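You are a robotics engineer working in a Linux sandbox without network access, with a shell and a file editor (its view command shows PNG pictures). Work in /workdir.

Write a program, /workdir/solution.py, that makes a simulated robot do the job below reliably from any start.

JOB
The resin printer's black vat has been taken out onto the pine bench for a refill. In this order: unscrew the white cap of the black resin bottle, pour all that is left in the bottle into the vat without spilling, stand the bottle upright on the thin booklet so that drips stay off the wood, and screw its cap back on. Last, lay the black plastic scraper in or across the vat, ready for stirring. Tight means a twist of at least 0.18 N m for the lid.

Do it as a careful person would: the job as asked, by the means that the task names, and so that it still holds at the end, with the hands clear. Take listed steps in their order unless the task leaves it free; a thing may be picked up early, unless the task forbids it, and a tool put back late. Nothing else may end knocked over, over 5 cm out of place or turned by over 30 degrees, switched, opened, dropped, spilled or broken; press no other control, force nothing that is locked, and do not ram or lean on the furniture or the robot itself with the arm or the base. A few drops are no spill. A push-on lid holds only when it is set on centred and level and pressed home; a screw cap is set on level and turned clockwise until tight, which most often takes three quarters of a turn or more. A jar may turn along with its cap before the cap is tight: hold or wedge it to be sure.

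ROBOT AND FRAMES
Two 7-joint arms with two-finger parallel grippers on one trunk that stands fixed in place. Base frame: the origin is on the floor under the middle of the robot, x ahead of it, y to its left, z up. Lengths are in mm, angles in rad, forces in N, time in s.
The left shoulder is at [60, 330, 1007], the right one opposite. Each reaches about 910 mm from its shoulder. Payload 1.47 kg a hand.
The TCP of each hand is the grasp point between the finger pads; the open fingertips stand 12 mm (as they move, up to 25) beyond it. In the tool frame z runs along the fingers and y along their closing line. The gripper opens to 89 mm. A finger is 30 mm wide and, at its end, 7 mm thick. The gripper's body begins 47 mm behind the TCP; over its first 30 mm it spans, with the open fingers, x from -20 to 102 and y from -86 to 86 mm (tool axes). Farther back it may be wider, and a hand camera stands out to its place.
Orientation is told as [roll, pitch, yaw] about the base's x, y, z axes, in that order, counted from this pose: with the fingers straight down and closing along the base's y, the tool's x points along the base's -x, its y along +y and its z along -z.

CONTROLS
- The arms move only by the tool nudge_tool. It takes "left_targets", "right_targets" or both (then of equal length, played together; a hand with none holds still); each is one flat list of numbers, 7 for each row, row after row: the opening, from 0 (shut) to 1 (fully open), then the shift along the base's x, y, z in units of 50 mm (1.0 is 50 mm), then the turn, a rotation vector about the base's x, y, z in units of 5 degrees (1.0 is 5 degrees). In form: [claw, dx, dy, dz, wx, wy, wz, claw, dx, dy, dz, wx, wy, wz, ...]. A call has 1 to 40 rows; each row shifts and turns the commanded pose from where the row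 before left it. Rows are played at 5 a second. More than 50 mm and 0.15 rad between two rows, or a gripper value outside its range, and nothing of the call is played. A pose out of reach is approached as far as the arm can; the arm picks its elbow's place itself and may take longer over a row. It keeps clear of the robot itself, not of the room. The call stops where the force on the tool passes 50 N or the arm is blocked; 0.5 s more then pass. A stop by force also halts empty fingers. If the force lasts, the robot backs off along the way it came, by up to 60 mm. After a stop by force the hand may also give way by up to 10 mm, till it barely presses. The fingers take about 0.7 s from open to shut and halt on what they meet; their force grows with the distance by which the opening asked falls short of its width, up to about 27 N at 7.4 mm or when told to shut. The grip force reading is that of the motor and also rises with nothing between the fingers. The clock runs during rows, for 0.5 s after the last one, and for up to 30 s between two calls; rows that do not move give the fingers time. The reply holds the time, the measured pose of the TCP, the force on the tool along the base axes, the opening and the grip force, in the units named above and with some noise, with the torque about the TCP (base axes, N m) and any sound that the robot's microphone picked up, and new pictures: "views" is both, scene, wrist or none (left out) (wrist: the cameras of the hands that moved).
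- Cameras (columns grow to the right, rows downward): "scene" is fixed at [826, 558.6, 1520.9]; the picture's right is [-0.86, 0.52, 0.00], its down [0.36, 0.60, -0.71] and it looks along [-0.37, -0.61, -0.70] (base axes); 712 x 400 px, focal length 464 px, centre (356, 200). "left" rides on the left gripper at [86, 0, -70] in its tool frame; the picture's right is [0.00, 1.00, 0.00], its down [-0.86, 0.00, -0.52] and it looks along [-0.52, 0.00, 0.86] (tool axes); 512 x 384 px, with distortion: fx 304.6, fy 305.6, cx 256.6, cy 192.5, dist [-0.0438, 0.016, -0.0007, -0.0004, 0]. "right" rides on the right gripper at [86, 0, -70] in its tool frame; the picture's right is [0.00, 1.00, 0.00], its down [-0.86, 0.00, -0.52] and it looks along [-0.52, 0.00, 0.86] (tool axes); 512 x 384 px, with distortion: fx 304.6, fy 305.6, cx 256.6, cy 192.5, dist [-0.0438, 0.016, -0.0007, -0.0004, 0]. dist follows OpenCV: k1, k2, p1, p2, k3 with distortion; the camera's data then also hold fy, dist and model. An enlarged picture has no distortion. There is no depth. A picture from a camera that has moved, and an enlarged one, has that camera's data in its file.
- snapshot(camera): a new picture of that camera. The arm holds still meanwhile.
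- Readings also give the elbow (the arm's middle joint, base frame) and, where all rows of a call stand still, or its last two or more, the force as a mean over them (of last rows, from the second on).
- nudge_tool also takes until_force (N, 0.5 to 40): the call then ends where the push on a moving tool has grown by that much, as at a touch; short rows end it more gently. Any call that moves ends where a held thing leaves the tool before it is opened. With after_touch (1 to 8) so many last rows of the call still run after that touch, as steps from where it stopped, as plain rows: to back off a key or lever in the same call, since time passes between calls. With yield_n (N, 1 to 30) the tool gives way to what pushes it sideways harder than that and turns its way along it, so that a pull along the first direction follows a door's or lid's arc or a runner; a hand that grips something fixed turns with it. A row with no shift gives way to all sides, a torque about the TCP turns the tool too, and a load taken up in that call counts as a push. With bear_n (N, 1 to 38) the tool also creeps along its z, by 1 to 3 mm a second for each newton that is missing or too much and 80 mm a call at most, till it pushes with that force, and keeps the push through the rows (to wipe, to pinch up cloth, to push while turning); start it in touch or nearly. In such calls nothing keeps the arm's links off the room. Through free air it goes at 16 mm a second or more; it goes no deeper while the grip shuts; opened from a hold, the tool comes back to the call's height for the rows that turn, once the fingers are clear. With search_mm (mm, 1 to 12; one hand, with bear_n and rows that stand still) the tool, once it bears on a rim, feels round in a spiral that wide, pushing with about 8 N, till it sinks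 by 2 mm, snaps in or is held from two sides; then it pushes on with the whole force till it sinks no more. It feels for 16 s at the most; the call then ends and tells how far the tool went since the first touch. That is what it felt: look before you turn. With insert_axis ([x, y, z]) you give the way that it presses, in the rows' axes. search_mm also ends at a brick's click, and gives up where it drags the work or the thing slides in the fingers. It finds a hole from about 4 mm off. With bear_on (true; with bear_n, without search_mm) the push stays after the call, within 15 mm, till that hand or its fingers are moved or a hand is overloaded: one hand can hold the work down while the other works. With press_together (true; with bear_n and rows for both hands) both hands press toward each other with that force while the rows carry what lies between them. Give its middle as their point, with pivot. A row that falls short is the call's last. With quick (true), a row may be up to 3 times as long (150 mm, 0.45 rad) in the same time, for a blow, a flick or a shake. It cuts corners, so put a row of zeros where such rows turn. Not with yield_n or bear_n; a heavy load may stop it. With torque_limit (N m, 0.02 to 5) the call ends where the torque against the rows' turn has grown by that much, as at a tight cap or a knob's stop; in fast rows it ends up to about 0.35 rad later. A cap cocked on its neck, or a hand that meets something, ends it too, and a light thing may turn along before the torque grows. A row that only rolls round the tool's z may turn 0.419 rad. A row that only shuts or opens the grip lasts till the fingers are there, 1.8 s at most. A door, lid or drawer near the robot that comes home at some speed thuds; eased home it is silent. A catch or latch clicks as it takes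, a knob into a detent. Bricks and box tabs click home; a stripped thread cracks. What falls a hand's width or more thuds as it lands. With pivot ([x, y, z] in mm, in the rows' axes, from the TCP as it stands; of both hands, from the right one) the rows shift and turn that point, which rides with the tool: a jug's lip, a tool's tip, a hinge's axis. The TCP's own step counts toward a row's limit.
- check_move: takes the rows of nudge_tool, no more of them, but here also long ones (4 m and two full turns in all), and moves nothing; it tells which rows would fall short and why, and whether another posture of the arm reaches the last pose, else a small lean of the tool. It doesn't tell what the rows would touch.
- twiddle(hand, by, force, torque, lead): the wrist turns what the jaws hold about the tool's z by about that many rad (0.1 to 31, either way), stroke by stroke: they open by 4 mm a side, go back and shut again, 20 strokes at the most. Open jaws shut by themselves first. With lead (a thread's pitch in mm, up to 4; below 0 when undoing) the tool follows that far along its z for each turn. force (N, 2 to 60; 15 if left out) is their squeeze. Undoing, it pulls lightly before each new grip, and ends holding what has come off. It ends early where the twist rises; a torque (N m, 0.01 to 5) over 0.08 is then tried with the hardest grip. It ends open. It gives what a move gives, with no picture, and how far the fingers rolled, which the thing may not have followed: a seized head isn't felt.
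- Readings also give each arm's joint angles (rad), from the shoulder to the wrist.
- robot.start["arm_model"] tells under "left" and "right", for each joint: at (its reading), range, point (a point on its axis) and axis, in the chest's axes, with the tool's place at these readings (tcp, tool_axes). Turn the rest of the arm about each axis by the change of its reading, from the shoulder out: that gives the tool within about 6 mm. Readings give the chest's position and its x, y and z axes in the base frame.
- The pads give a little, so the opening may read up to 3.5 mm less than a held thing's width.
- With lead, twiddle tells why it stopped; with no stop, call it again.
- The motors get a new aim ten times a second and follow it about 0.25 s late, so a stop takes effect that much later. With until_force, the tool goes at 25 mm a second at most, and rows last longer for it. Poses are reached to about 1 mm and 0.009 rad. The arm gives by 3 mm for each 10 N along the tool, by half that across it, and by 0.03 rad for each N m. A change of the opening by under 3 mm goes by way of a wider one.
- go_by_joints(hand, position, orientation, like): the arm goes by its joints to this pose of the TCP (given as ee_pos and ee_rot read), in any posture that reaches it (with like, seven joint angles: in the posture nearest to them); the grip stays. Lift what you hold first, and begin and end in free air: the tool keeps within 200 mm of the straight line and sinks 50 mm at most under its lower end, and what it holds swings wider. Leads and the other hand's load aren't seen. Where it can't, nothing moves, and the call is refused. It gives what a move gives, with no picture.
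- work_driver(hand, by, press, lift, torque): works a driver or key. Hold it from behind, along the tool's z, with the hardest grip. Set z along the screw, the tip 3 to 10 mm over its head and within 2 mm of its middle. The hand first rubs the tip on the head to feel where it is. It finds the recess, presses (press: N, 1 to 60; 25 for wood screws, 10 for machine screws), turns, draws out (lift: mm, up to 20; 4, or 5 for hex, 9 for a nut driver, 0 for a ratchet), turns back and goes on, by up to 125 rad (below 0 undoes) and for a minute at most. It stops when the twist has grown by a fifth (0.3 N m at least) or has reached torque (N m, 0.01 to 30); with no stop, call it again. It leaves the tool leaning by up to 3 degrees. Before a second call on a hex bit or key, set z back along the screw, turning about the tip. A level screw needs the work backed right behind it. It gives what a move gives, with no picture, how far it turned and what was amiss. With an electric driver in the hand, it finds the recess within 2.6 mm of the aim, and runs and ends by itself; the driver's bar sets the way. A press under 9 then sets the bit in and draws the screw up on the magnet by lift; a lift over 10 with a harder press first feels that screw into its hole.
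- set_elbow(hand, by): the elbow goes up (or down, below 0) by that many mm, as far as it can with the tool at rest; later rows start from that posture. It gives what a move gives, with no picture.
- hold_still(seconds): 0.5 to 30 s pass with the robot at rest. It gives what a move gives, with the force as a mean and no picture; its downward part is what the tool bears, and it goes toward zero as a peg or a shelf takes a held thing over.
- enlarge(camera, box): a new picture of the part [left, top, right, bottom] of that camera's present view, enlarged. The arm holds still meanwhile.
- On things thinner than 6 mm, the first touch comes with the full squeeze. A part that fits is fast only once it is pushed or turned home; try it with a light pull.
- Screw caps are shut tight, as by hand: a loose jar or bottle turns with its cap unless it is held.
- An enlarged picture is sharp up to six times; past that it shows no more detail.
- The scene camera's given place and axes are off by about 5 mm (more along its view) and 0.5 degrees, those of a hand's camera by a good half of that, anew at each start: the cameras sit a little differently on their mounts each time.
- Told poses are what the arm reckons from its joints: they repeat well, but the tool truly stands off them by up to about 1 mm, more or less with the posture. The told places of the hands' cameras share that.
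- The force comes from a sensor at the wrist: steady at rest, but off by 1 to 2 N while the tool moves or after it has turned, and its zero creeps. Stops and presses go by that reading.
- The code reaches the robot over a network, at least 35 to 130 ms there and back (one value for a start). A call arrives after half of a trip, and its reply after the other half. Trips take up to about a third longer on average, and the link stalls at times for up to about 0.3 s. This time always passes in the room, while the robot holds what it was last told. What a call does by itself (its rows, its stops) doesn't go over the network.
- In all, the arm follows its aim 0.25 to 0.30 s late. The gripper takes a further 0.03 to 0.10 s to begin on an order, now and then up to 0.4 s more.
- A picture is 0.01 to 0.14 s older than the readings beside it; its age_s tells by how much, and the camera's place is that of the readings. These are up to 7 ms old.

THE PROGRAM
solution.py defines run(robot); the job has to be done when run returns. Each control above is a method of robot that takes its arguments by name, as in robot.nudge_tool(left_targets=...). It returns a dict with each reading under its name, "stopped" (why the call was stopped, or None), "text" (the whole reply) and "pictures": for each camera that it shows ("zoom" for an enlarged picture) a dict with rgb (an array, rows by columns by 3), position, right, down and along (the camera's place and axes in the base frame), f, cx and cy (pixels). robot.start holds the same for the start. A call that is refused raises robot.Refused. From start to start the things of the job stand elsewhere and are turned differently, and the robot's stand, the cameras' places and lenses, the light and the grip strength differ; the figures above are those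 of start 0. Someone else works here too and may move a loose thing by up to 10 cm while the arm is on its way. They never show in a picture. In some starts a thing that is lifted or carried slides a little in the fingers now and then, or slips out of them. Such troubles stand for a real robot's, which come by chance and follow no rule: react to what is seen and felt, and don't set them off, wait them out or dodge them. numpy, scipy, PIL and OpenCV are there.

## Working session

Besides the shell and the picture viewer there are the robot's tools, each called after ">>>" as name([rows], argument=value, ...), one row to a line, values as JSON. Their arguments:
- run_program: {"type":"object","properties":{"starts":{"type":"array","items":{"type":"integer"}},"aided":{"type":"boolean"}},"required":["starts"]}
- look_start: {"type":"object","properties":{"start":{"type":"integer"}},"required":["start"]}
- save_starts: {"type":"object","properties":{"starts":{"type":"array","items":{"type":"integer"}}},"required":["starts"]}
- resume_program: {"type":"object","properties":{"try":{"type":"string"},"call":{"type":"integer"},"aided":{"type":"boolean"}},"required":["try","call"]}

Start 0 reads:
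time: 0.0
left_ee_pos: [333.0, 206.3, 1129.8]
left_ee_rot: [0.004, 0.0, 0.0]
left_wrist_force: [0.0, 0.0, 0.0]
left_torque: [0.0, 0.0, 0.0]
left_gripper_width: 88.8
left_grip_force: 0.0
left_joint angles: [1.107, -0.656, -0.426, 2.079, -0.258, 1.672, -2.407]
left_elbow: [15.9, 465.9, 1268.0]
right_ee_pos: [366.5, -138.2, 1121.5]
right_ee_rot: [0.0, 0.002, 0.0]
right_wrist_force: [0.0, 0.0, 0.0]
right_torque: [0.0, 0.0, 0.0]
right_gripper_width: 88.8
right_grip_force: 0.3
right_joint angles: [1.009, -0.403, -0.342, 1.965, -0.131, 1.56, -2.449]
right_elbow: [38.1, -398.0, 1296.1]
chest position: [-0.1, -0.2, 1007.0]
chest axes: [[1.0, 0.0, 0.0], [0.0, 1.0, 0.0], [0.0, 0.0, 1.0]]
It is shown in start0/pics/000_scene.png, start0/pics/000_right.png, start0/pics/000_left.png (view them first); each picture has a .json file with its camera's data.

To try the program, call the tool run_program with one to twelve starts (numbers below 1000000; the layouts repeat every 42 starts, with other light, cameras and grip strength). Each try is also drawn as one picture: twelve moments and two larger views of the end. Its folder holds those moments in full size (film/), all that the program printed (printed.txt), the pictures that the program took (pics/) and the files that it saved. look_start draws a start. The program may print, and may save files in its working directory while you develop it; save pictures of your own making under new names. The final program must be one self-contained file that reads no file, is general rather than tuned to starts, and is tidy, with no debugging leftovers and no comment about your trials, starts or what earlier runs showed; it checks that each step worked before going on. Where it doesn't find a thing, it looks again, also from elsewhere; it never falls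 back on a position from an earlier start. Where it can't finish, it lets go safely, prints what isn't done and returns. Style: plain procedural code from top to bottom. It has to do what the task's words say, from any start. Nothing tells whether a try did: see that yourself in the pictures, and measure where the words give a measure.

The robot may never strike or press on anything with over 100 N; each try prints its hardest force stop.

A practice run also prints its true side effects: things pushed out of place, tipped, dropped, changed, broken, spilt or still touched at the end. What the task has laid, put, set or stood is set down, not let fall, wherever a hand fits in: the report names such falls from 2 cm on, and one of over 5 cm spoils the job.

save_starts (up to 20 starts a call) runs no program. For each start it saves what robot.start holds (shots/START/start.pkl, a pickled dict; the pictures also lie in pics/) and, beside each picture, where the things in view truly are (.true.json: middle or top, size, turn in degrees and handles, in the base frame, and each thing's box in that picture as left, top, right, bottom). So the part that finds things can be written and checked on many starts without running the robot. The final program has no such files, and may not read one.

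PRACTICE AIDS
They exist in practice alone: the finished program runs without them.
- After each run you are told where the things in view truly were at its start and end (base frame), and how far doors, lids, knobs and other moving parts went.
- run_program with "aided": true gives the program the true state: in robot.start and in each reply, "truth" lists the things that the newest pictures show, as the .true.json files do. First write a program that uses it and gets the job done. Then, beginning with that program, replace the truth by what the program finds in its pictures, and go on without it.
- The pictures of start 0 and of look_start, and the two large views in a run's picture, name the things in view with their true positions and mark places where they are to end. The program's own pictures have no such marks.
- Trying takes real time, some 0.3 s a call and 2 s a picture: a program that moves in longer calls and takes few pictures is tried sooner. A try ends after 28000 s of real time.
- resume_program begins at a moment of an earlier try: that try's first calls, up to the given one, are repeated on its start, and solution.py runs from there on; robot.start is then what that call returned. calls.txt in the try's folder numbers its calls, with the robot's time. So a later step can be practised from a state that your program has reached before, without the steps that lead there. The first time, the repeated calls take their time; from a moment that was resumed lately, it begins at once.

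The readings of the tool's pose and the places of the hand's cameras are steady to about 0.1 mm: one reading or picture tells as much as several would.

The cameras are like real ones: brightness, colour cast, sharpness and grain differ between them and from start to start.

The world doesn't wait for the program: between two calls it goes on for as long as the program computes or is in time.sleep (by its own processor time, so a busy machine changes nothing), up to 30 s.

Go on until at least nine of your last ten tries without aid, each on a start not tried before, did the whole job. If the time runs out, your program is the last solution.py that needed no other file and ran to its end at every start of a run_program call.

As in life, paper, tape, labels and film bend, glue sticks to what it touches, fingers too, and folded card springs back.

```bash
cd /workdir; ls -laR . | head -50; cat start0/pics/*.json; nproc; free -g
```

```text
.:
total 16
drwxr-xr-x  4 agent agent 4096 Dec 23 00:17 .
drwxr-xr-x 22 root  root  4096 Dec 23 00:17 ..
drwxr-xr-x  2 agent agent 4096 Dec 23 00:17 pics
drwxr-xr-x  3 agent agent 4096 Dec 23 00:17 start0

./pics:
total 8
drwxr-xr-x 2 agent agent 4096 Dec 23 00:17 .
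drwxr-xr-x 4 agent agent 4096 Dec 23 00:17 ..

./start0:
total 12
drwxr-xr-x 3 agent agent 4096 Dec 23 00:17 .
drwxr-xr-x 4 agent agent 4096 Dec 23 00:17 ..
drwxr-xr-x 2 agent agent 4096 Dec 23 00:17 pics

./start0/pics:
total 1012
drwxr-xr-x 2 agent agent   4096 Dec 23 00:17 .
drwxr-xr-x 3 agent agent   4096 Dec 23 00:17 ..
-rw-r--r-- 1 agent agent    272 Jan  1  1970 000_left.json
-rw-r--r-- 1 agent agent 264028 Jan  1  1970 000_left.png
-rw-r--r-- 1 agent agent    275 Jan  1  1970 000_right.json
-rw-r--r-- 1 agent agent 260111 Jan  1  1970 000_right.png
-rw-r--r-- 1 agent agent    196 Jan  1  1970 000_scene.json
-rw-r--r-- 1 agent agent 485953 Jan  1  1970 000_scene.png
{"position": [246.8, 205.4, 1199.9], "right": [0.0014, 1.0, 0.0031], "down": [0.8556, -0.0028, 0.5177], "along": [0.5177, 0.0019, -0.8556], "f": 304.6, "cx": 256.6, "cy": 192.5, "fy": 305.6, "dist": [-0.0438, 0.016, -0.0007, -0.0004, 0], "model": "radial", "age_s": 0.045}{"position": [280.6, -138.0, 1191.4], "right": [0.0007, 1.0, -0.0006], "down": [0.8563, -0.0003, 0.5165], "along": [0.5165, -0.0009, -0.8563], "f": 304.6, "cx": 256.6, "cy": 192.5, "fy": 305.6, "dist": [-0.0438, 0.016, -0.0007, -0.0004, 0], "model": "radial", "age_s": 0.046}{"position": [826.0, 558.6, 1520.9], "right": [-0.8565, 0.5161, 0.0], "down": [0.3625, 0.6016, -0.7118], "along": [-0.3674, -0.6097, -0.7024], "f": 463.6, "cx": 356.0, "cy": 200.0, "age_s": 0.035}2
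               total        used        free      shared  buff/cache   available
Mem:               3           0           3           0           0           3
Swap:              0           0           0
```

View /workdir/start0/pics/000_scene.png

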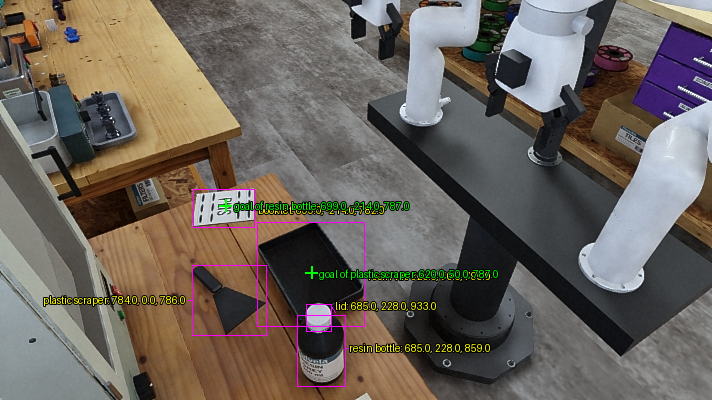

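View /workdir/start0/pics/000_right.png

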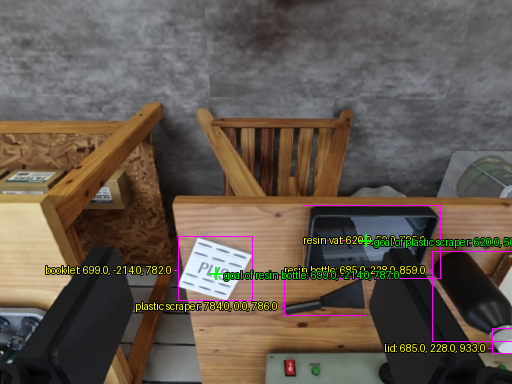

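View /workdir/start0/pics/000_left.png

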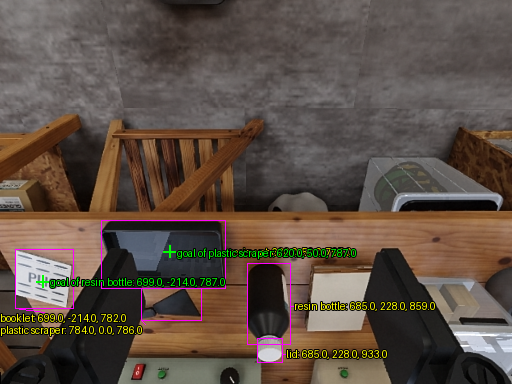

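>>> save_starts(starts=[0,1,2,3,4,5,6,7,8,9,10,11,12,13,14,15,16,17,18,19])

```text
shots/0: start.pkl, pics/000_scene.true.json, pics/000_right.true.json, pics/000_left.true.json
shots/1: start.pkl, pics/000_scene.true.json, pics/000_right.true.json, pics/000_left.true.json
shots/2: start.pkl, pics/000_scene.true.json, pics/000_right.true.json, pics/000_left.true.json
shots/3: start.pkl, pics/000_scene.true.json, pics/000_right.true.json, pics/000_left.true.json
shots/4: start.pkl, pics/000_scene.true.json, pics/000_right.true.json, pics/000_left.true.json
shots/5: start.pkl, pics/000_scene.true.json, pics/000_right.true.json, pics/000_left.true.json
shots/6: start.pkl, pics/000_scene.true.json, pics/000_right.true.json, pics/000_left.true.json
shots/7: start.pkl, pics/000_scene.true.json, pics/000_right.true.json, pics/000_left.true.json
shots/8: start.pkl, pics/000_scene.true.json, pics/000_right.true.json, pics/000_left.true.json
shots/9: start.pkl, pics/000_scene.true.json, pics/000_right.true.json, pics/000_left.true.json
shots/10: start.pkl, pics/000_scene.true.json, pics/000_right.true.json, pics/000_left.true.json
shots/11: start.pkl, pics/000_scene.true.json, pics/000_right.true.json, pics/000_left.true.json
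shots/12: start.pkl, pics/000_scene.true.json, pics/000_right.true.json, pics/000_left.true.json
shots/13: start.pkl, pics/000_scene.true.json, pics/000_right.true.json, pics/000_left.true.json
shots/14: start.pkl, pics/000_scene.true.json, pics/000_right.true.json, pics/000_left.true.json
shots/15: start.pkl, pics/000_scene.true.json, pics/000_right.true.json, pics/000_left.true.json
shots/16: start.pkl, pics/000_scene.true.json, pics/000_right.true.json, pics/000_left.true.json
shots/17: start.pkl, pics/000_scene.true.json, pics/000_right.true.json, pics/000_left.true.json
shots/18: start.pkl, pics/000_scene.true.json, pics/000_right.true.json, pics/000_left.true.json
shots/19: start.pkl, pics/000_scene.true.json, pics/000_right.true.json, pics/000_left.true.json
```

```bash
cd /workdir; ls shots/0/pics; cat shots/0/pics/*.true.json; python3 -c "
import pickle
d=pickle.load(open('shots/0/start.pkl','rb'))
for k,v in d.items():
    if k=='pictures':
        for c,p in v.items(): print(c,{a:(b if a!='rgb' else b.shape) for a,b in p.items()})
    else: print(k,repr(v))
"; python3 -V; pip list 2>/dev/null
```

```text
000_left.json
000_left.png
000_left.true.json
000_right.json
000_right.png
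000_right.true.json
000_scene.json
000_scene.png
000_scene.true.json
{"time_s": 0.0, "things": [{"name": "resin bottle", "centre": [685.0, 228.0, 859.0], "size": [72.0, 72.0, 158.0], "yaw": 125.0, "tilt": 0, "foot_top_z": [780.0, 938.0], "box": [247, 263, 290, 344]}, {"name": "resin vat", "centre": [620.0, 50.0, 795.0], "size": [200.0, 135.0, 30.0], "yaw": 90.0, "tilt": 0, "foot_top_z": [780.0, 810.0], "box": [101, 220, 225, 288]}, {"name": "booklet", "centre": [699.0, -214.0, 782.0], "size": [100.0, 130.0, 4.0], "yaw": 67.0, "tilt": 0, "foot_top_z": [780.0, 784.0], "box": [15, 249, 73, 308]}, {"name": "plastic scraper", "centre": [784.0, 0.0, 786.0], "size": [160.0, 90.0, 12.0], "yaw": -74.0, "tilt": 0, "foot_top_z": [780.0, 792.0], "box": [141, 288, 201, 320]}, {"name": "lid", "centre": [685.0, 228.0, 933.0], "size": [36.0, 36.0, 16.0], "yaw": 125.0, "tilt": 0, "foot_top_z": [925.0, 941.0], "box": [257, 338, 282, 362]}]}{"time_s": 0.0, "things": [{"name": "resin bottle", "centre": [685.0, 228.0, 859.0], "size": [72.0, 72.0, 158.0], "yaw": 125.0, "tilt": 0, "foot_top_z": [780.0, 938.0], "box": [432, 251, 514, 341]}, {"name": "resin vat", "centre": [620.0, 50.0, 795.0], "size": [200.0, 135.0, 30.0], "yaw": 90.0, "tilt": 0, "foot_top_z": [780.0, 810.0], "box": [303, 205, 440, 278]}, {"name": "booklet", "centre": [699.0, -214.0, 782.0], "size": [100.0, 130.0, 4.0], "yaw": 67.0, "tilt": 0, "foot_top_z": [780.0, 784.0], "box": [178, 236, 252, 300]}, {"name": "plastic scraper", "centre": [784.0, 0.0, 786.0], "size": [160.0, 90.0, 12.0], "yaw": -74.0, "tilt": 0, "foot_top_z": [780.0, 792.0], "box": [284, 278, 365, 315]}, {"name": "lid", "centre": [685.0, 228.0, 933.0], "size": [36.0, 36.0, 16.0], "yaw": 125.0, "tilt": 0, "foot_top_z": [925.0, 941.0], "box": [492, 328, 513, 353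]}]}{"time_s": 0.0, "things": [{"name": "resin bottle", "centre": [685.0, 228.0, 859.0], "size": [72.0, 72.0, 158.0], "yaw": 125.0, "tilt": 0, "foot_top_z": [780.0, 938.0], "box": [297, 315, 345, 386]}, {"name": "resin vat", "centre": [620.0, 50.0, 795.0], "size": [200.0, 135.0, 30.0], "yaw": 90.0, "tilt": 0, "foot_top_z": [780.0, 810.0], "box": [257, 222, 364, 326]}, {"name": "booklet", "centre": [699.0, -214.0, 782.0], "size": [100.0, 130.0, 4.0], "yaw": 67.0, "tilt": 0, "foot_top_z": [780.0, 784.0], "box": [193, 189, 254, 227]}, {"name": "plastic scraper", "centre": [784.0, 0.0, 786.0], "size": [160.0, 90.0, 12.0], "yaw": -74.0, "tilt": 0, "foot_top_z": [780.0, 792.0], "box": [192, 265, 266, 335]}, {"name": "lid", "centre": [685.0, 228.0, 933.0], "size": [36.0, 36.0, 16.0], "yaw": 125.0, "tilt": 0, "foot_top_z": [925.0, 941.0], "box": [306, 304, 331, 331]}]}stopped None
text 'time: 0.0\nleft_ee_pos: [333.0, 206.3, 1129.8]\nleft_ee_rot: [0.004, 0.0, 0.0]\nleft_wrist_force: [0.0, 0.0, 0.0]\nleft_torque: [0.0, 0.0, 0.0]\nleft_gripper_width: 88.8\nleft_grip_force: 0.0\nleft_joint angles: [1.107, -0.656, -0.426, 2.079, -0.258, 1.672, -2.407]\nleft_elbow: [15.9, 465.9, 1268.0]\nright_ee_pos: [366.5, -138.2, 1121.5]\nright_ee_rot: [0.0, 0.002, 0.0]\nright_wrist_force: [0.0, 0.0, 0.0]\nright_torque: [0.0, 0.0, 0.0]\nright_gripper_width: 88.8\nright_grip_force: 0.3\nright_joint angles: [1.009, -0.403, -0.342, 1.965, -0.131, 1.56, -2.449]\nright_elbow: [38.1, -398.0, 1296.1]\nchest position: [-0.1, -0.2, 1007.0]\nchest axes: [[1.0, 0.0, 0.0], [0.0, 1.0, 0.0], [0.0, 0.0, 1.0]]'
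time 0.0
left_ee_pos [333.0, 206.3, 1129.8]
left_ee_rot [0.004, 0.0, 0.0]
left_wrist_force [0.0, 0.0, 0.0]
left_torque [0.0, 0.0, 0.0]
left_gripper_width 88.8
left_grip_force 0.0
left_joint angles [1.107, -0.656, -0.426, 2.079, -0.258, 1.672, -2.407]
left_elbow [15.9, 465.9, 1268.0]
right_ee_pos [366.5, -138.2, 1121.5]
right_ee_rot [0.0, 0.002, 0.0]
right_wrist_force [0.0, 0.0, 0.0]
right_torque [0.0, 0.0, 0.0]
right_gripper_width 88.8
right_grip_force 0.3
right_joint angles [1.009, -0.403, -0.342, 1.965, -0.131, 1.56, -2.449]
right_elbow [38.1, -398.0, 1296.1]
chest position [-0.1, -0.2, 1007.0]
chest axes [[1.0, 0.0, 0.0], [0.0, 1.0, 0.0], [0.0, 0.0, 1.0]]
scene {'position': array([ 826. ,  558.6, 1520.9]), 'right': array([-0.8565,  0.5161,  0.    ]), 'down': array([ 0.3625,  0.6016, -0.7118]), 'along': array([-0.3674, -0.6097, -0.7024]), 'f': 463.6, 'cx': 356.0, 'cy': 200.0, 'age_s': 0.035, 'rgb': (400, 712, 3)}
right {'position': array([ 280.6, -138. , 1191.4]), 'right': array([ 7.e-04,  1.e+00, -6.e-04]), 'down': array([ 8.563e-01, -3.000e-04,  5.165e-01]), 'along': array([ 0.5165, -0.0009, -0.8563]), 'f': 304.6, 'cx': 256.6, 'cy': 192.5, 'fy': 305.6, 'dist': array([-0.0438,  0.016 , -0.0007, -0.0004,  0.    ]), 'model': 'radial', 'age_s': 0.046, 'rgb': (384, 512, 3)}
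left {'position': array([ 246.8,  205.4, 1199.9]), 'right': array([0.0014, 1.    , 0.0031]), 'down': array([ 0.8556, -0.0028,  0.5177]), 'along': array([ 0.5177,  0.0019, -0.8556]), 'f': 304.6, 'cx': 256.6, 'cy': 192.5, 'fy': 305.6, 'dist': array([-0.0438,  0.016 , -0.0007, -0.0004,  0.    ]), 'model': 'radial', 'age_s': 0.045, 'rgb': (384, 512, 3)}
arm_model {'left': {'at': [1.10619, -0.65572, -0.42603, 2.07939, -0.25779, 1.6722, -2.40733], 'range': [[-3.05433, 3.05433], [-2.02458, 2.05949], [-3.05433, 3.05433], [-0.05236, 3.15905], [-3.05433, 3.05433], [-1.65806, 3.10669], [-3.05433, 3.05433]], 'point': [[60.0, 330.0, 0.0], [60.0, 330.0, 0.0], [-20.1, 489.7, 232.2], [16.3, 465.5, 261.4], [276.8, 256.5, 369.9], [276.8, 256.5, 369.9], [333.1, 205.9, 272.7]], 'axis': [[0.0, 0.0, -1.0], [0.894, 0.4481, 0.0], [0.2732, -0.5451, -0.7926], [0.6673, 0.7009, -0.2519], [-0.7382, 0.6673, -0.099], [0.6704, 0.742, 0.0018], [0.0005, -0.0028, 1.0]], 'slides': [False, False, False, False, False, False, False], 'tcp': [333.1, 206.3, 123.0], 'tool_axes': [[-1.0, 0.0005, 0.0005], [0.0005, 1.0, 0.0028], [-0.0005, 0.0028, -1.0]]}, 'right': {'at': [1.0081, -0.40335, -0.34208, 1.96576, -0.13142, 1.55998, -2.44852], 'range': [[-3.05433, 3.05433], [-2.02458, 2.05949], [-3.05433, 3.05433], [-0.05236, 3.15905], [-3.05433, 3.05433], [-1.65806, 3.10669], [-3.05433, 3.05433]], 'point': [[60.0, -330.0, 0.0], [60.0, -330.0, 0.0], [-1.3, -427.3, 269.5], [37.8, -398.2, 288.9], [308.5, -186.5, 361.4], [308.5, -186.5, 361.4], [366.8, -138.0, 264.2]], 'axis': [[0.0, 0.0, 1.0], [-0.8458, 0.5334, 0.0], [-0.2093, -0.3319, 0.9198], [-0.6322, 0.7635, 0.1317], [0.7691, 0.639, -0.0128], [-0.6391, 0.7691, 0.0006], [-0.0018, -0.0007, -1.0]], 'slides': [False, False, False, False, False, False, False], 'tcp': [366.5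, -138.1, 114.4], 'tool_axes': [[-1.0, -0.0003, 0.0019], [-0.0003, 1.0, -0.0007], [-0.0018, -0.0007, -1.0]]}}
Python 3.13.15
```

>>> save_starts(starts=[20,21,22,23,24,25,26,27,28,29])

```text
shots/20: start.pkl, pics/000_scene.true.json, pics/000_right.true.json, pics/000_left.true.json
shots/21: start.pkl, pics/000_scene.true.json, pics/000_right.true.json, pics/000_left.true.json
shots/22: start.pkl, pics/000_scene.true.json, pics/000_right.true.json, pics/000_left.true.json
shots/23: start.pkl, pics/000_scene.true.json, pics/000_right.true.json, pics/000_left.true.json
shots/24: start.pkl, pics/000_scene.true.json, pics/000_right.true.json, pics/000_left.true.json
shots/25: start.pkl, pics/000_scene.true.json, pics/000_right.true.json, pics/000_left.true.json
shots/26: start.pkl, pics/000_scene.true.json, pics/000_right.true.json, pics/000_left.true.json
shots/27: start.pkl, pics/000_scene.true.json, pics/000_right.true.json, pics/000_left.true.json
shots/28: start.pkl, pics/000_scene.true.json, pics/000_right.true.json, pics/000_left.true.json
shots/29: start.pkl, pics/000_scene.true.json, pics/000_right.true.json, pics/000_left.true.json
```

```bash
cd /workdir; cat > common.py <<'E'
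import pickle, json, glob, numpy as np
def load(s):
    d=pickle.load(open(f'/workdir/shots/{s}/start.pkl','rb'))
    T={}
    for c in ('scene','left','right'):
        for t in json.load(open(f'/workdir/shots/{s}/pics/000_{c}.true.json'))['things']:
            T.setdefault(t['name'],dict(t,boxes={}))['boxes'][c]=t['box']
    return d,T
E
python3 -c "
from common import *
import cv2,scipy;print(cv2.__version__,scipy.__version__,np.__version__)
for s in range(30):
    d,T=load(s)
    print(s,'cam',d['pictures']['scene']['position'],d['pictures']['scene']['f'],d['left_ee_pos'],d['right_ee_pos'],d['chest position'])
    for n,t in sorted(T.items()): print('    ',n,t['centre'],t['size'],t['yaw'],t['foot_top_z'],list(t['boxes']))
"
```

```text
4.12.0 1.16.1 2.3.5
0 cam [ 826.   558.6 1520.9] 463.6 [333.0, 206.3, 1129.8] [366.5, -138.2, 1121.5] [-0.1, -0.2, 1007.0]
     booklet [699.0, -214.0, 782.0] [100.0, 130.0, 4.0] 67.0 [780.0, 784.0] ['scene', 'left', 'right']
     lid [685.0, 228.0, 933.0] [36.0, 36.0, 16.0] 125.0 [925.0, 941.0] ['scene', 'left', 'right']
     plastic scraper [784.0, 0.0, 786.0] [160.0, 90.0, 12.0] -74.0 [780.0, 792.0] ['scene', 'left', 'right']
     resin bottle [685.0, 228.0, 859.0] [72.0, 72.0, 158.0] 125.0 [780.0, 938.0] ['scene', 'left', 'right']
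     resin vat [620.0, 50.0, 795.0] [200.0, 135.0, 30.0] 90.0 [780.0, 810.0] ['scene', 'left', 'right']
1 cam [ 991.  -540.2 1434. ] 459.1 [359.3, 155.9, 1103.7] [363.2, -146.3, 1186.6] [-0.0, -0.0, 1007.0]
     booklet [752.0, -156.0, 782.0] [100.0, 130.0, 4.0] -135.0 [780.0, 784.0] ['scene', 'left', 'right']
     plastic scraper [776.0, -5.0, 786.0] [160.0, 90.0, 12.0] 0.0 [780.0, 792.0] ['scene', 'left', 'right']
     resin bottle [798.0, 116.0, 859.0] [72.0, 72.0, 158.0] 3.0 [780.0, 938.0] ['scene', 'left', 'right']
     resin vat [620.0, 100.0, 795.0] [200.0, 135.0, 30.0] 90.0 [780.0, 810.0] ['scene', 'left', 'right']
2 cam [ 808.9  615.  1463.7] 484.5 [343.0, 188.6, 1164.6] [358.6, -157.5, 1180.2] [-0.2, 0.0, 1006.9]
     booklet [736.0, -193.0, 782.0] [100.0, 130.0, 4.0] -168.0 [780.0, 784.0] ['scene', 'left', 'right']
     lid [706.0, 185.0, 933.0] [36.0, 36.0, 16.0] 13.0 [925.0, 941.0] ['scene', 'left', 'right']
     plastic scraper [792.0, -14.0, 786.0] [160.0, 90.0, 12.0] -175.0 [780.0, 792.0] ['scene', 'left', 'right']
     resin bottle [706.0, 185.0, 859.0] [72.0, 72.0, 158.0] 13.0 [780.0, 938.0] ['scene', 'left', 'right']
     resin vat [570.0, 50.0, 795.0] [200.0, 135.0, 30.0] 90.0 [780.0, 810.0] ['scene', 'left', 'right']Traceback (most recent call last):
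  File "<string>", line 5, in <module>
    d,T=load(s)
        ~~~~^^^
  File "/workdir/common.py", line 7, in load
    T.setdefault(t['name'],dict(t,boxes={}))['boxes'][c]=t['box']
                                                         ~^^^^^^^
KeyError: 'box'
```

```bash
cd /workdir; sed -i "s/=t\['box'\]/=t.get('box')/" common.py
python3 -c "
from common import *
for s in range(30):
    d,T=load(s)
    print(s,'cam',d['pictures']['scene']['position'],d['pictures']['scene']['f'],d['left_ee_pos'],d['right_ee_pos'])
    print('    ',' | '.join(f\"{n.split()[-1]} {t['centre'][0]:.0f},{t['centre'][1]:.0f},{t['centre'][2]:.0f} y{t['yaw']:.0f}\" for n,t in sorted(T.items())), set(tuple(t['size']) for t in T.values())-{(100,130,4),(36,36,16),(160,90,12),(72,72,158),(200,135,30)})
import cv2
for k in range(0,30,10):
    ims=[load(s)[0]['pictures']['scene']['rgb'].copy() for s in range(k,k+10)]
    for i,im in enumerate(ims): cv2.putText(im,str(k+i),(5,25),0,1,(255,255,0),2)
    ims+= [ims[0]*0]*2
    cv2.imwrite(f'/tmp/m{k}.png',np.vstack([np.hstack(ims[i:i+3]) for i in range(0,12,3)])[...,::-1])
"
```

```text
0 cam [ 826.   558.6 1520.9] 463.6 [333.0, 206.3, 1129.8] [366.5, -138.2, 1121.5]
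     booklet 699,-214,782 y67 | lid 685,228,933 y125 | scraper 784,0,786 y-74 | bottle 685,228,859 y125 | vat 620,50,795 y90 set()
1 cam [ 991.  -540.2 1434. ] 459.1 [359.3, 155.9, 1103.7] [363.2, -146.3, 1186.6]
     booklet 752,-156,782 y-135 | scraper 776,-5,786 y0 | bottle 798,116,859 y3 | vat 620,100,795 y90 set()
2 cam [ 808.9  615.  1463.7] 484.5 [343.0, 188.6, 1164.6] [358.6, -157.5, 1180.2]
     booklet 736,-193,782 y-168 | lid 706,185,933 y13 | scraper 792,-14,786 y-175 | bottle 706,185,859 y13 | vat 570,50,795 y90 set()
3 cam [ 955.  -629.3 1401.1] 476.3 [376.5, 106.0, 1187.8] [357.8, -158.5, 1183.7]
     booklet 595,-226,782 y-1 | lid 691,78,933 y-94 | scraper 763,-68,786 y-95 | bottle 691,78,859 y-94 | vat 570,0,795 y90 set()
4 cam [ 962.7  368.1 1595.3] 412.1 [400.2, 232.0, 1086.1] [369.3, -131.2, 1112.3]
     booklet 691,-198,782 y-19 | scraper 776,-55,786 y0 | bottle 824,137,859 y29 | vat 644,115,795 y82 set()
5 cam [ 835.2 -557.  1559.4] 420.7 [416.2, 202.5, 1088.0] [369.8, -128.7, 1081.6]
     booklet 732,-210,782 y-82 | lid 754,174,933 y127 | scraper 894,-156,786 y-86 | bottle 754,174,859 y127 | vat 620,50,795 y90 set()
6 cam [ 756.7 -428.3 1745.8] 374.6 [320.9, 633.7, 1109.0] [379.7, -96.4, 1132.2]
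     booklet 645,-147,782 y-159 | scraper 860,-19,786 y40 | bottle 611,252,859 y156 | vat 620,50,795 y90 set()
7 cam [ 883.   827.9 1688.9] 549.5 [335.5, 620.8, 1096.3] [369.4, -130.9, 1087.2]
     booklet 637,-177,782 y64 | scraper 832,-141,786 y139 | bottle 597,228,859 y17 | vat 620,50,795 y90 set()
8 cam [ 942.7 -942.1 1702.2] 513.3 [333.5, 622.8, 1176.5] [365.8, -140.1, 1188.8]
     booklet 755,-197,782 y37 | scraper 819,-37,786 y-175 | bottle 704,212,859 y118 | vat 620,50,795 y90 set()
9 cam [ 977.3 -375.5 1643.8] 407.0 [384.5, 258.1, 1120.1] [368.4, -133.0, 1190.0]
     booklet 674,-107,782 y81 | lid 786,299,933 y-43 | scraper 862,-137,786 y51 | bottle 786,299,859 y-43 | vat 620,100,795 y90 set()
10 cam [ 822.1 -719.6 1517.9] 468.0 [377.5, 106.4, 1087.4] [332.4, -206.4, 1133.8]
     booklet 848,-258,782 y-89 | scraper 903,-142,786 y1 | bottle 861,57,859 y-161 | vat 670,0,795 y90 set()
11 cam [ 943.9 -488.9 1616.8] 439.6 [356.5, 161.4, 1100.8] [371.4, -125.2, 1175.1]
     booklet 645,-206,782 y62 | scraper 900,-131,786 y96 | bottle 887,159,859 y102 | vat 620,50,795 y90 set()
12 cam [ 850.7  724.7 1366.5] 503.7 [337.3, 199.3, 1129.8] [371.5, -124.5, 1115.8]
     booklet 651,-98,782 y-4 | scraper 799,4,786 y74 | bottle 770,290,859 y113 | vat 590,113,795 y-162 set()
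13 cam [ 803.6 -552.6 1643.3] 417.3 [373.6, 118.5, 1154.1] [355.1, -165.0, 1144.7]
     booklet 725,-123,782 y179 | lid 701,55,933 y103 | scraper 828,-254,786 y4 | bottle 701,55,859 y104 | vat 570,0,795 y90 set()
14 cam [ 965.  -554.3 1497.8] 395.7 [331.0, 624.8, 1093.4] [373.5, -117.6, 1126.1]
     booklet 653,-158,782 y164 | scraper 844,-116,786 y85 | bottle 731,244,859 y54 | vat 635,55,795 y53 set()
15 cam [ 644.8 -633.2 1620.4] 481.7 [355.8, 165.2, 1122.8] [362.7, -147.5, 1177.1]
     booklet 640,-215,782 y157 | scraper 907,-166,786 y-84 | bottle 773,108,859 y110 | vat 620,50,795 y90 set()
16 cam [ 701.8 -617.9 1674.1] 446.3 [353.2, 602.8, 1166.4] [349.6, -175.5, 1106.9]
     booklet 658,-265,782 y-153 | scraper 790,-77,786 y-165 | bottle 680,169,859 y149 | vat 620,0,795 y90 set()
17 cam [ 888.3  635.4 1414.8] 495.3 [344.6, 186.0, 1167.6] [372.7, -119.8, 1128.3]
     booklet 648,-205,782 y43 | scraper 792,-6,786 y128 | bottle 776,215,859 y65 | vat 620,50,795 y90 set()
18 cam [ 935.  -610.2 1478.7] 421.9 [335.4, 620.7, 1148.6] [357.5, -158.7, 1125.2]
     booklet 668,-174,782 y34 | scraper 824,-49,786 y81 | bottle 644,206,859 y-80 | vat 610,29,795 y-163 | tile 719,591,938 y-8 {(44.0, 42.0, 20.0)}
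19 cam [1081.8 -594.6 1421.2] 449.4 [424.6, 183.9, 1083.5] [356.6, -161.1, 1166.5]
     booklet 759,-258,782 y175 | lid 838,178,933 y-66 | scraper 797,-116,786 y7 | card 737,322,806 y1 | bottle 838,178,859 y-66 | vat 640,47,795 y2 {(170.0, 115.0, 4.0)}
20 cam [ 606.5 -506.2 1714.6] 492.6 [459.6, 656.7, 1061.2] [350.1, -175.1, 1127.1]Traceback (most recent call last):
  File "<string>", line 6, in <module>
    print('    ',' | '.join(f"{n.split()[-1]} {t['centre'][0]:.0f},{t['centre'][1]:.0f},{t['centre'][2]:.0f} y{t['yaw']:.0f}" for n,t in sorted(T.items())), set(tuple(t['size']) for t in T.values())-{(100,130,4),(36,36,16),(160,90,12),(72,72,158),(200,135,30)})
                 ~~~~~~~~~~^^^^^^^^^^^^^^^^^^^^^^^^^^^^^^^^^^^^^^^^^^^^^^^^^^^^^^^^^^^^^^^^^^^^^^^^^^^^^^^^^^^^^^^^^^^^^^^^^^^^^^^^^^^^^^^^^^^^^^^^^^^^^^^^
  File "<string>", line 6, in <genexpr>
    print('    ',' | '.join(f"{n.split()[-1]} {t['centre'][0]:.0f},{t['centre'][1]:.0f},{t['centre'][2]:.0f} y{t['yaw']:.0f}" for n,t in sorted(T.items())), set(tuple(t['size']) for t in T.values())-{(100,130,4),(36,36,16),(160,90,12),(72,72,158),(200,135,30)})
                                                                                                               ~^^^^^^^
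KeyError: 'yaw'
```

View /tmp/m0.png

```text
The path /tmp/m0.png does not exist. Please provide a valid path.
```

```bash
cd /workdir; cat shots/20/pics/000_left.true.json; echo
python3 -c "
from common import *
for s in range(20,30):
    d,T=load(s)
    print(s,'cam',d['pictures']['scene']['position'],d['pictures']['scene']['f'],d['left_ee_pos'],d['right_ee_pos'])
    print('    ',' | '.join(f\"{n.split()[-1]} {t['centre'][0]:.0f},{t['centre'][1]:.0f},{t['centre'][2]:.0f} y{t.get('yaw')}\" for n,t in sorted(T.items()) if 'centre' in t))
import cv2
for k in range(0,30,6):
    ims=[load(s)[0]['pictures']['scene']['rgb'].copy() for s in range(k,k+6)]
    for i,im in enumerate(ims): cv2.putText(im,str(k+i),(5,25),0,1,(255,255,0),2)
    cv2.imwrite(f'/tmp/m{k}.png',np.vstack([np.hstack(ims[i:i+2]) for i in range(0,6,2)])[...,::-1])
"
```

```text
{"time_s": 0.0, "things": [{"name": "resin bottle", "centre": [719.0, 78.0, 859.0], "size": [72.0, 72.0, 158.0], "yaw": -140.0, "tilt": 0, "foot_top_z": [780.0, 938.0]}, {"name": "resin vat", "centre": [570.0, 0.0, 795.0], "size": [200.0, 135.0, 30.0], "yaw": 90.0, "tilt": 0, "foot_top_z": [780.0, 810.0]}, {"name": "booklet", "centre": [601.0, -268.0, 782.0], "size": [100.0, 130.0, 4.0], "yaw": -99.0, "tilt": 0, "foot_top_z": [780.0, 784.0]}, {"name": "plastic scraper", "centre": [806.0, -146.0, 786.0], "size": [160.0, 90.0, 12.0], "yaw": -21.0, "tilt": 0, "foot_top_z": [780.0, 792.0]}, {"name": "pipe reducer", "centre": [662.0, 672.0, 842.0], "size": [90.0, 90.0, 125.0], "yaw": 0.0, "tilt": 0, "foot_top_z": [780.0, 905.0], "box": [235, 210, 309, 336]}, {"name": "wooden tile", "centre": [719.0, 541.0, 938.0], "size": [44.0, 42.0, 20.0], "yaw": -8.0, "tilt": 0, "foot_top_z": [928.0, 948.0], "box": [136, 340, 178, 380]}, {"name":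 "wooden tile", "centre": [712.0, 493.0, 938.0], "size": [44.0, 42.0, 20.0], "yaw": -8.0, "tilt": 0, "foot_top_z": [928.0, 948.0], "box": [121, 339, 138, 377]}, {"name": "clear offcut box lid", "centre": [745.0, 525.0, 920.0], "size": [241.0, 176.0, 10.0], "yaw": -4.0, "tilt": 0, "foot_top_z": [915.0, 925.0], "box": [61, 287, 225, 388]}, {"name": "clear tile case lid", "centre": [765.0, 510.0, 973.0], "size": [186.0, 131.0, 10.0], "yaw": -8.0, "tilt": 0, "foot_top_z": [968.0, 978.0], "box": [117, 365, 189, 388]}, {"name": "wood block", "centre": [685.0, 555.0, 810.0], "size": [46.0, 46.0, 53.0], "yaw": -6.0, "tilt": 0, "foot_top_z": [783.0, 836.0], "box": [166, 235, 206, 285]}, {"name": "wooden tile", "centre": [768.0, 534.0, 938.0], "size": [44.0, 42.0, 20.0], "yaw": -8.0, "tilt": 0, "foot_top_z": [928.0, 948.0], "box": [138, 376, 178, 388]}, {"name": "clear tile case", "centre": [765.0, 510.0, 946.0], "size": [170.0, 134.0, 42.0], "yaw": -8.0, "tilt": 0, "foot_top_z": [925.0, 967.0], "box": [124, 332, 190, 388]}, {"name": "wooden tile", "centre": [762.0, 486.0, 938.0], "size": [44.0, 42.0, 20.0], "yaw": -8.0, "tilt": 0, "foot_top_z": [928.0, 948.0], "box": [118, 370, 139, 387]}, {"name": "wood block", "centre": [685.0, 495.0, 817.0], "size": [46.0, 46.0, 68.0], "yaw": -3.0, "tilt": 0, "foot_top_z": [783.0, 851.0], "box": [130, 235, 168, 272]}, {"name": "tile case front clasp", "centre": [756.0, 443.0, 966.0], "handles": [[755.0, 442.0, 971.0]], "moves": "turns", "axis": [0.99, -0.14, 0.0], "pivot": [755.0, 442.0, 951.0], "now": -0.0, "shut_open": [0.0, 60.0]}, {"name": "clear offcut box", "centre": [741.0, 525.0, 847.0], "size": [233.0, 160.0, 135.0], "yaw": -4.0, "tilt": 0, "foot_top_z": [780.0, 915.0], "box": [65, 221, 224, 388]}]}
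20 cam [ 606.5 -506.2 1714.6] 492.6 [459.6, 656.7, 1061.2] [350.1, -175.1, 1127.1]
     booklet 601,-268,782 y-99.0 | box 741,525,847 y-4.0 | lid 745,525,920 y-4.0 | case 765,510,946 y-8.0 | lid 765,510,973 y-8.0 | reducer 662,672,842 y0.0 | scraper 806,-146,786 y-21.0 | bottle 719,78,859 y-140.0 | vat 570,0,795 y90.0 | clasp 756,443,966 yNone | block 685,555,810 y-6.0 | tile 719,541,938 y-8.0
21 cam [ 812.3 -541.8 1520.1] 427.7 [392.9, 245.0, 1111.2] [381.2, -91.5, 1125.2]
     booklet 783,-146,782 y-33.0 | lid 697,178,933 y-172.0 | scraper 552,-105,786 y95.0 | bottle 697,178,859 y-172.0 | vat 570,100,795 y90.0
22 cam [1124.  -266.6 1661.3] 378.6 [311.6, 641.6, 1128.1] [384.1, -76.3, 1101.1]
     booklet 809,-161,782 y-4.0 | scraper 623,-86,786 y-177.0 | bottle 685,312,859 y176.0 | vat 620,100,795 y90.0
23 cam [ 661.7 -661.4 1540.2] 419.7 [343.8, 187.0, 1115.5] [357.7, -158.9, 1162.0]
     booklet 865,-215,782 y121.0 | scraper 842,-20,786 y-120.0 | bottle 764,184,859 y-147.0 | vat 620,50,795 y90.0
24 cam [ 999.8 -587.  1557.3] 398.4 [337.8, 618.6, 1128.3] [353.7, -169.4, 1176.7]
     booklet 782,-209,782 y-119.0 | scraper 865,-1,786 y-125.0 | bottle 711,252,859 y110.0 | vat 690,-25,795 y96.0
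25 cam [ 862.2 -444.4 1613.7] 421.2 [397.5, 236.9, 1099.2] [382.2, -85.2, 1172.7]
     booklet 723,-190,782 y-174.0 | lid 675,232,933 y-14.0 | scraper 825,3,786 y-33.0 | bottle 675,232,859 y-14.0 | vat 620,50,795 y90.0
26 cam [ 818.9  723.3 1845.6] 549.5 [362.7, 146.0, 1187.2] [337.2, -199.3, 1136.5]
     booklet 742,-250,782 y81.0 | scraper 846,-84,786 y-84.0 | bottle 813,82,859 y-17.0 | vat 620,0,795 y90.0
27 cam [ 763.7 -588.3 1545.1] 431.6 [354.5, 166.7, 1099.8] [349.3, -176.6, 1177.9]
     booklet 715,-242,782 y68.0 | lid 703,95,933 y-106.0 | scraper 726,-105,786 y0.0 | bottle 703,95,859 y-106.0 | vat 570,0,795 y90.0
28 cam [ 828.3 -405.  1684.7] 382.1 [323.2, 221.4, 1144.4] [375.8, -110.2, 1113.4]
     booklet 890,-151,782 y34.0 | lid 662,278,933 y72.0 | scraper 856,34,786 y-126.0 | bottle 662,278,859 y73.0 | vat 670,100,795 y90.0
29 cam [ 709.   550.8 1585.4] 482.3 [344.9, 184.8, 1189.6] [374.9, -112.0, 1175.5]
     booklet 783,-204,782 y-170.0 | scraper 776,-57,786 y11.0 | bottle 756,179,859 y2.0 | vat 596,33,795 y-86.0
```

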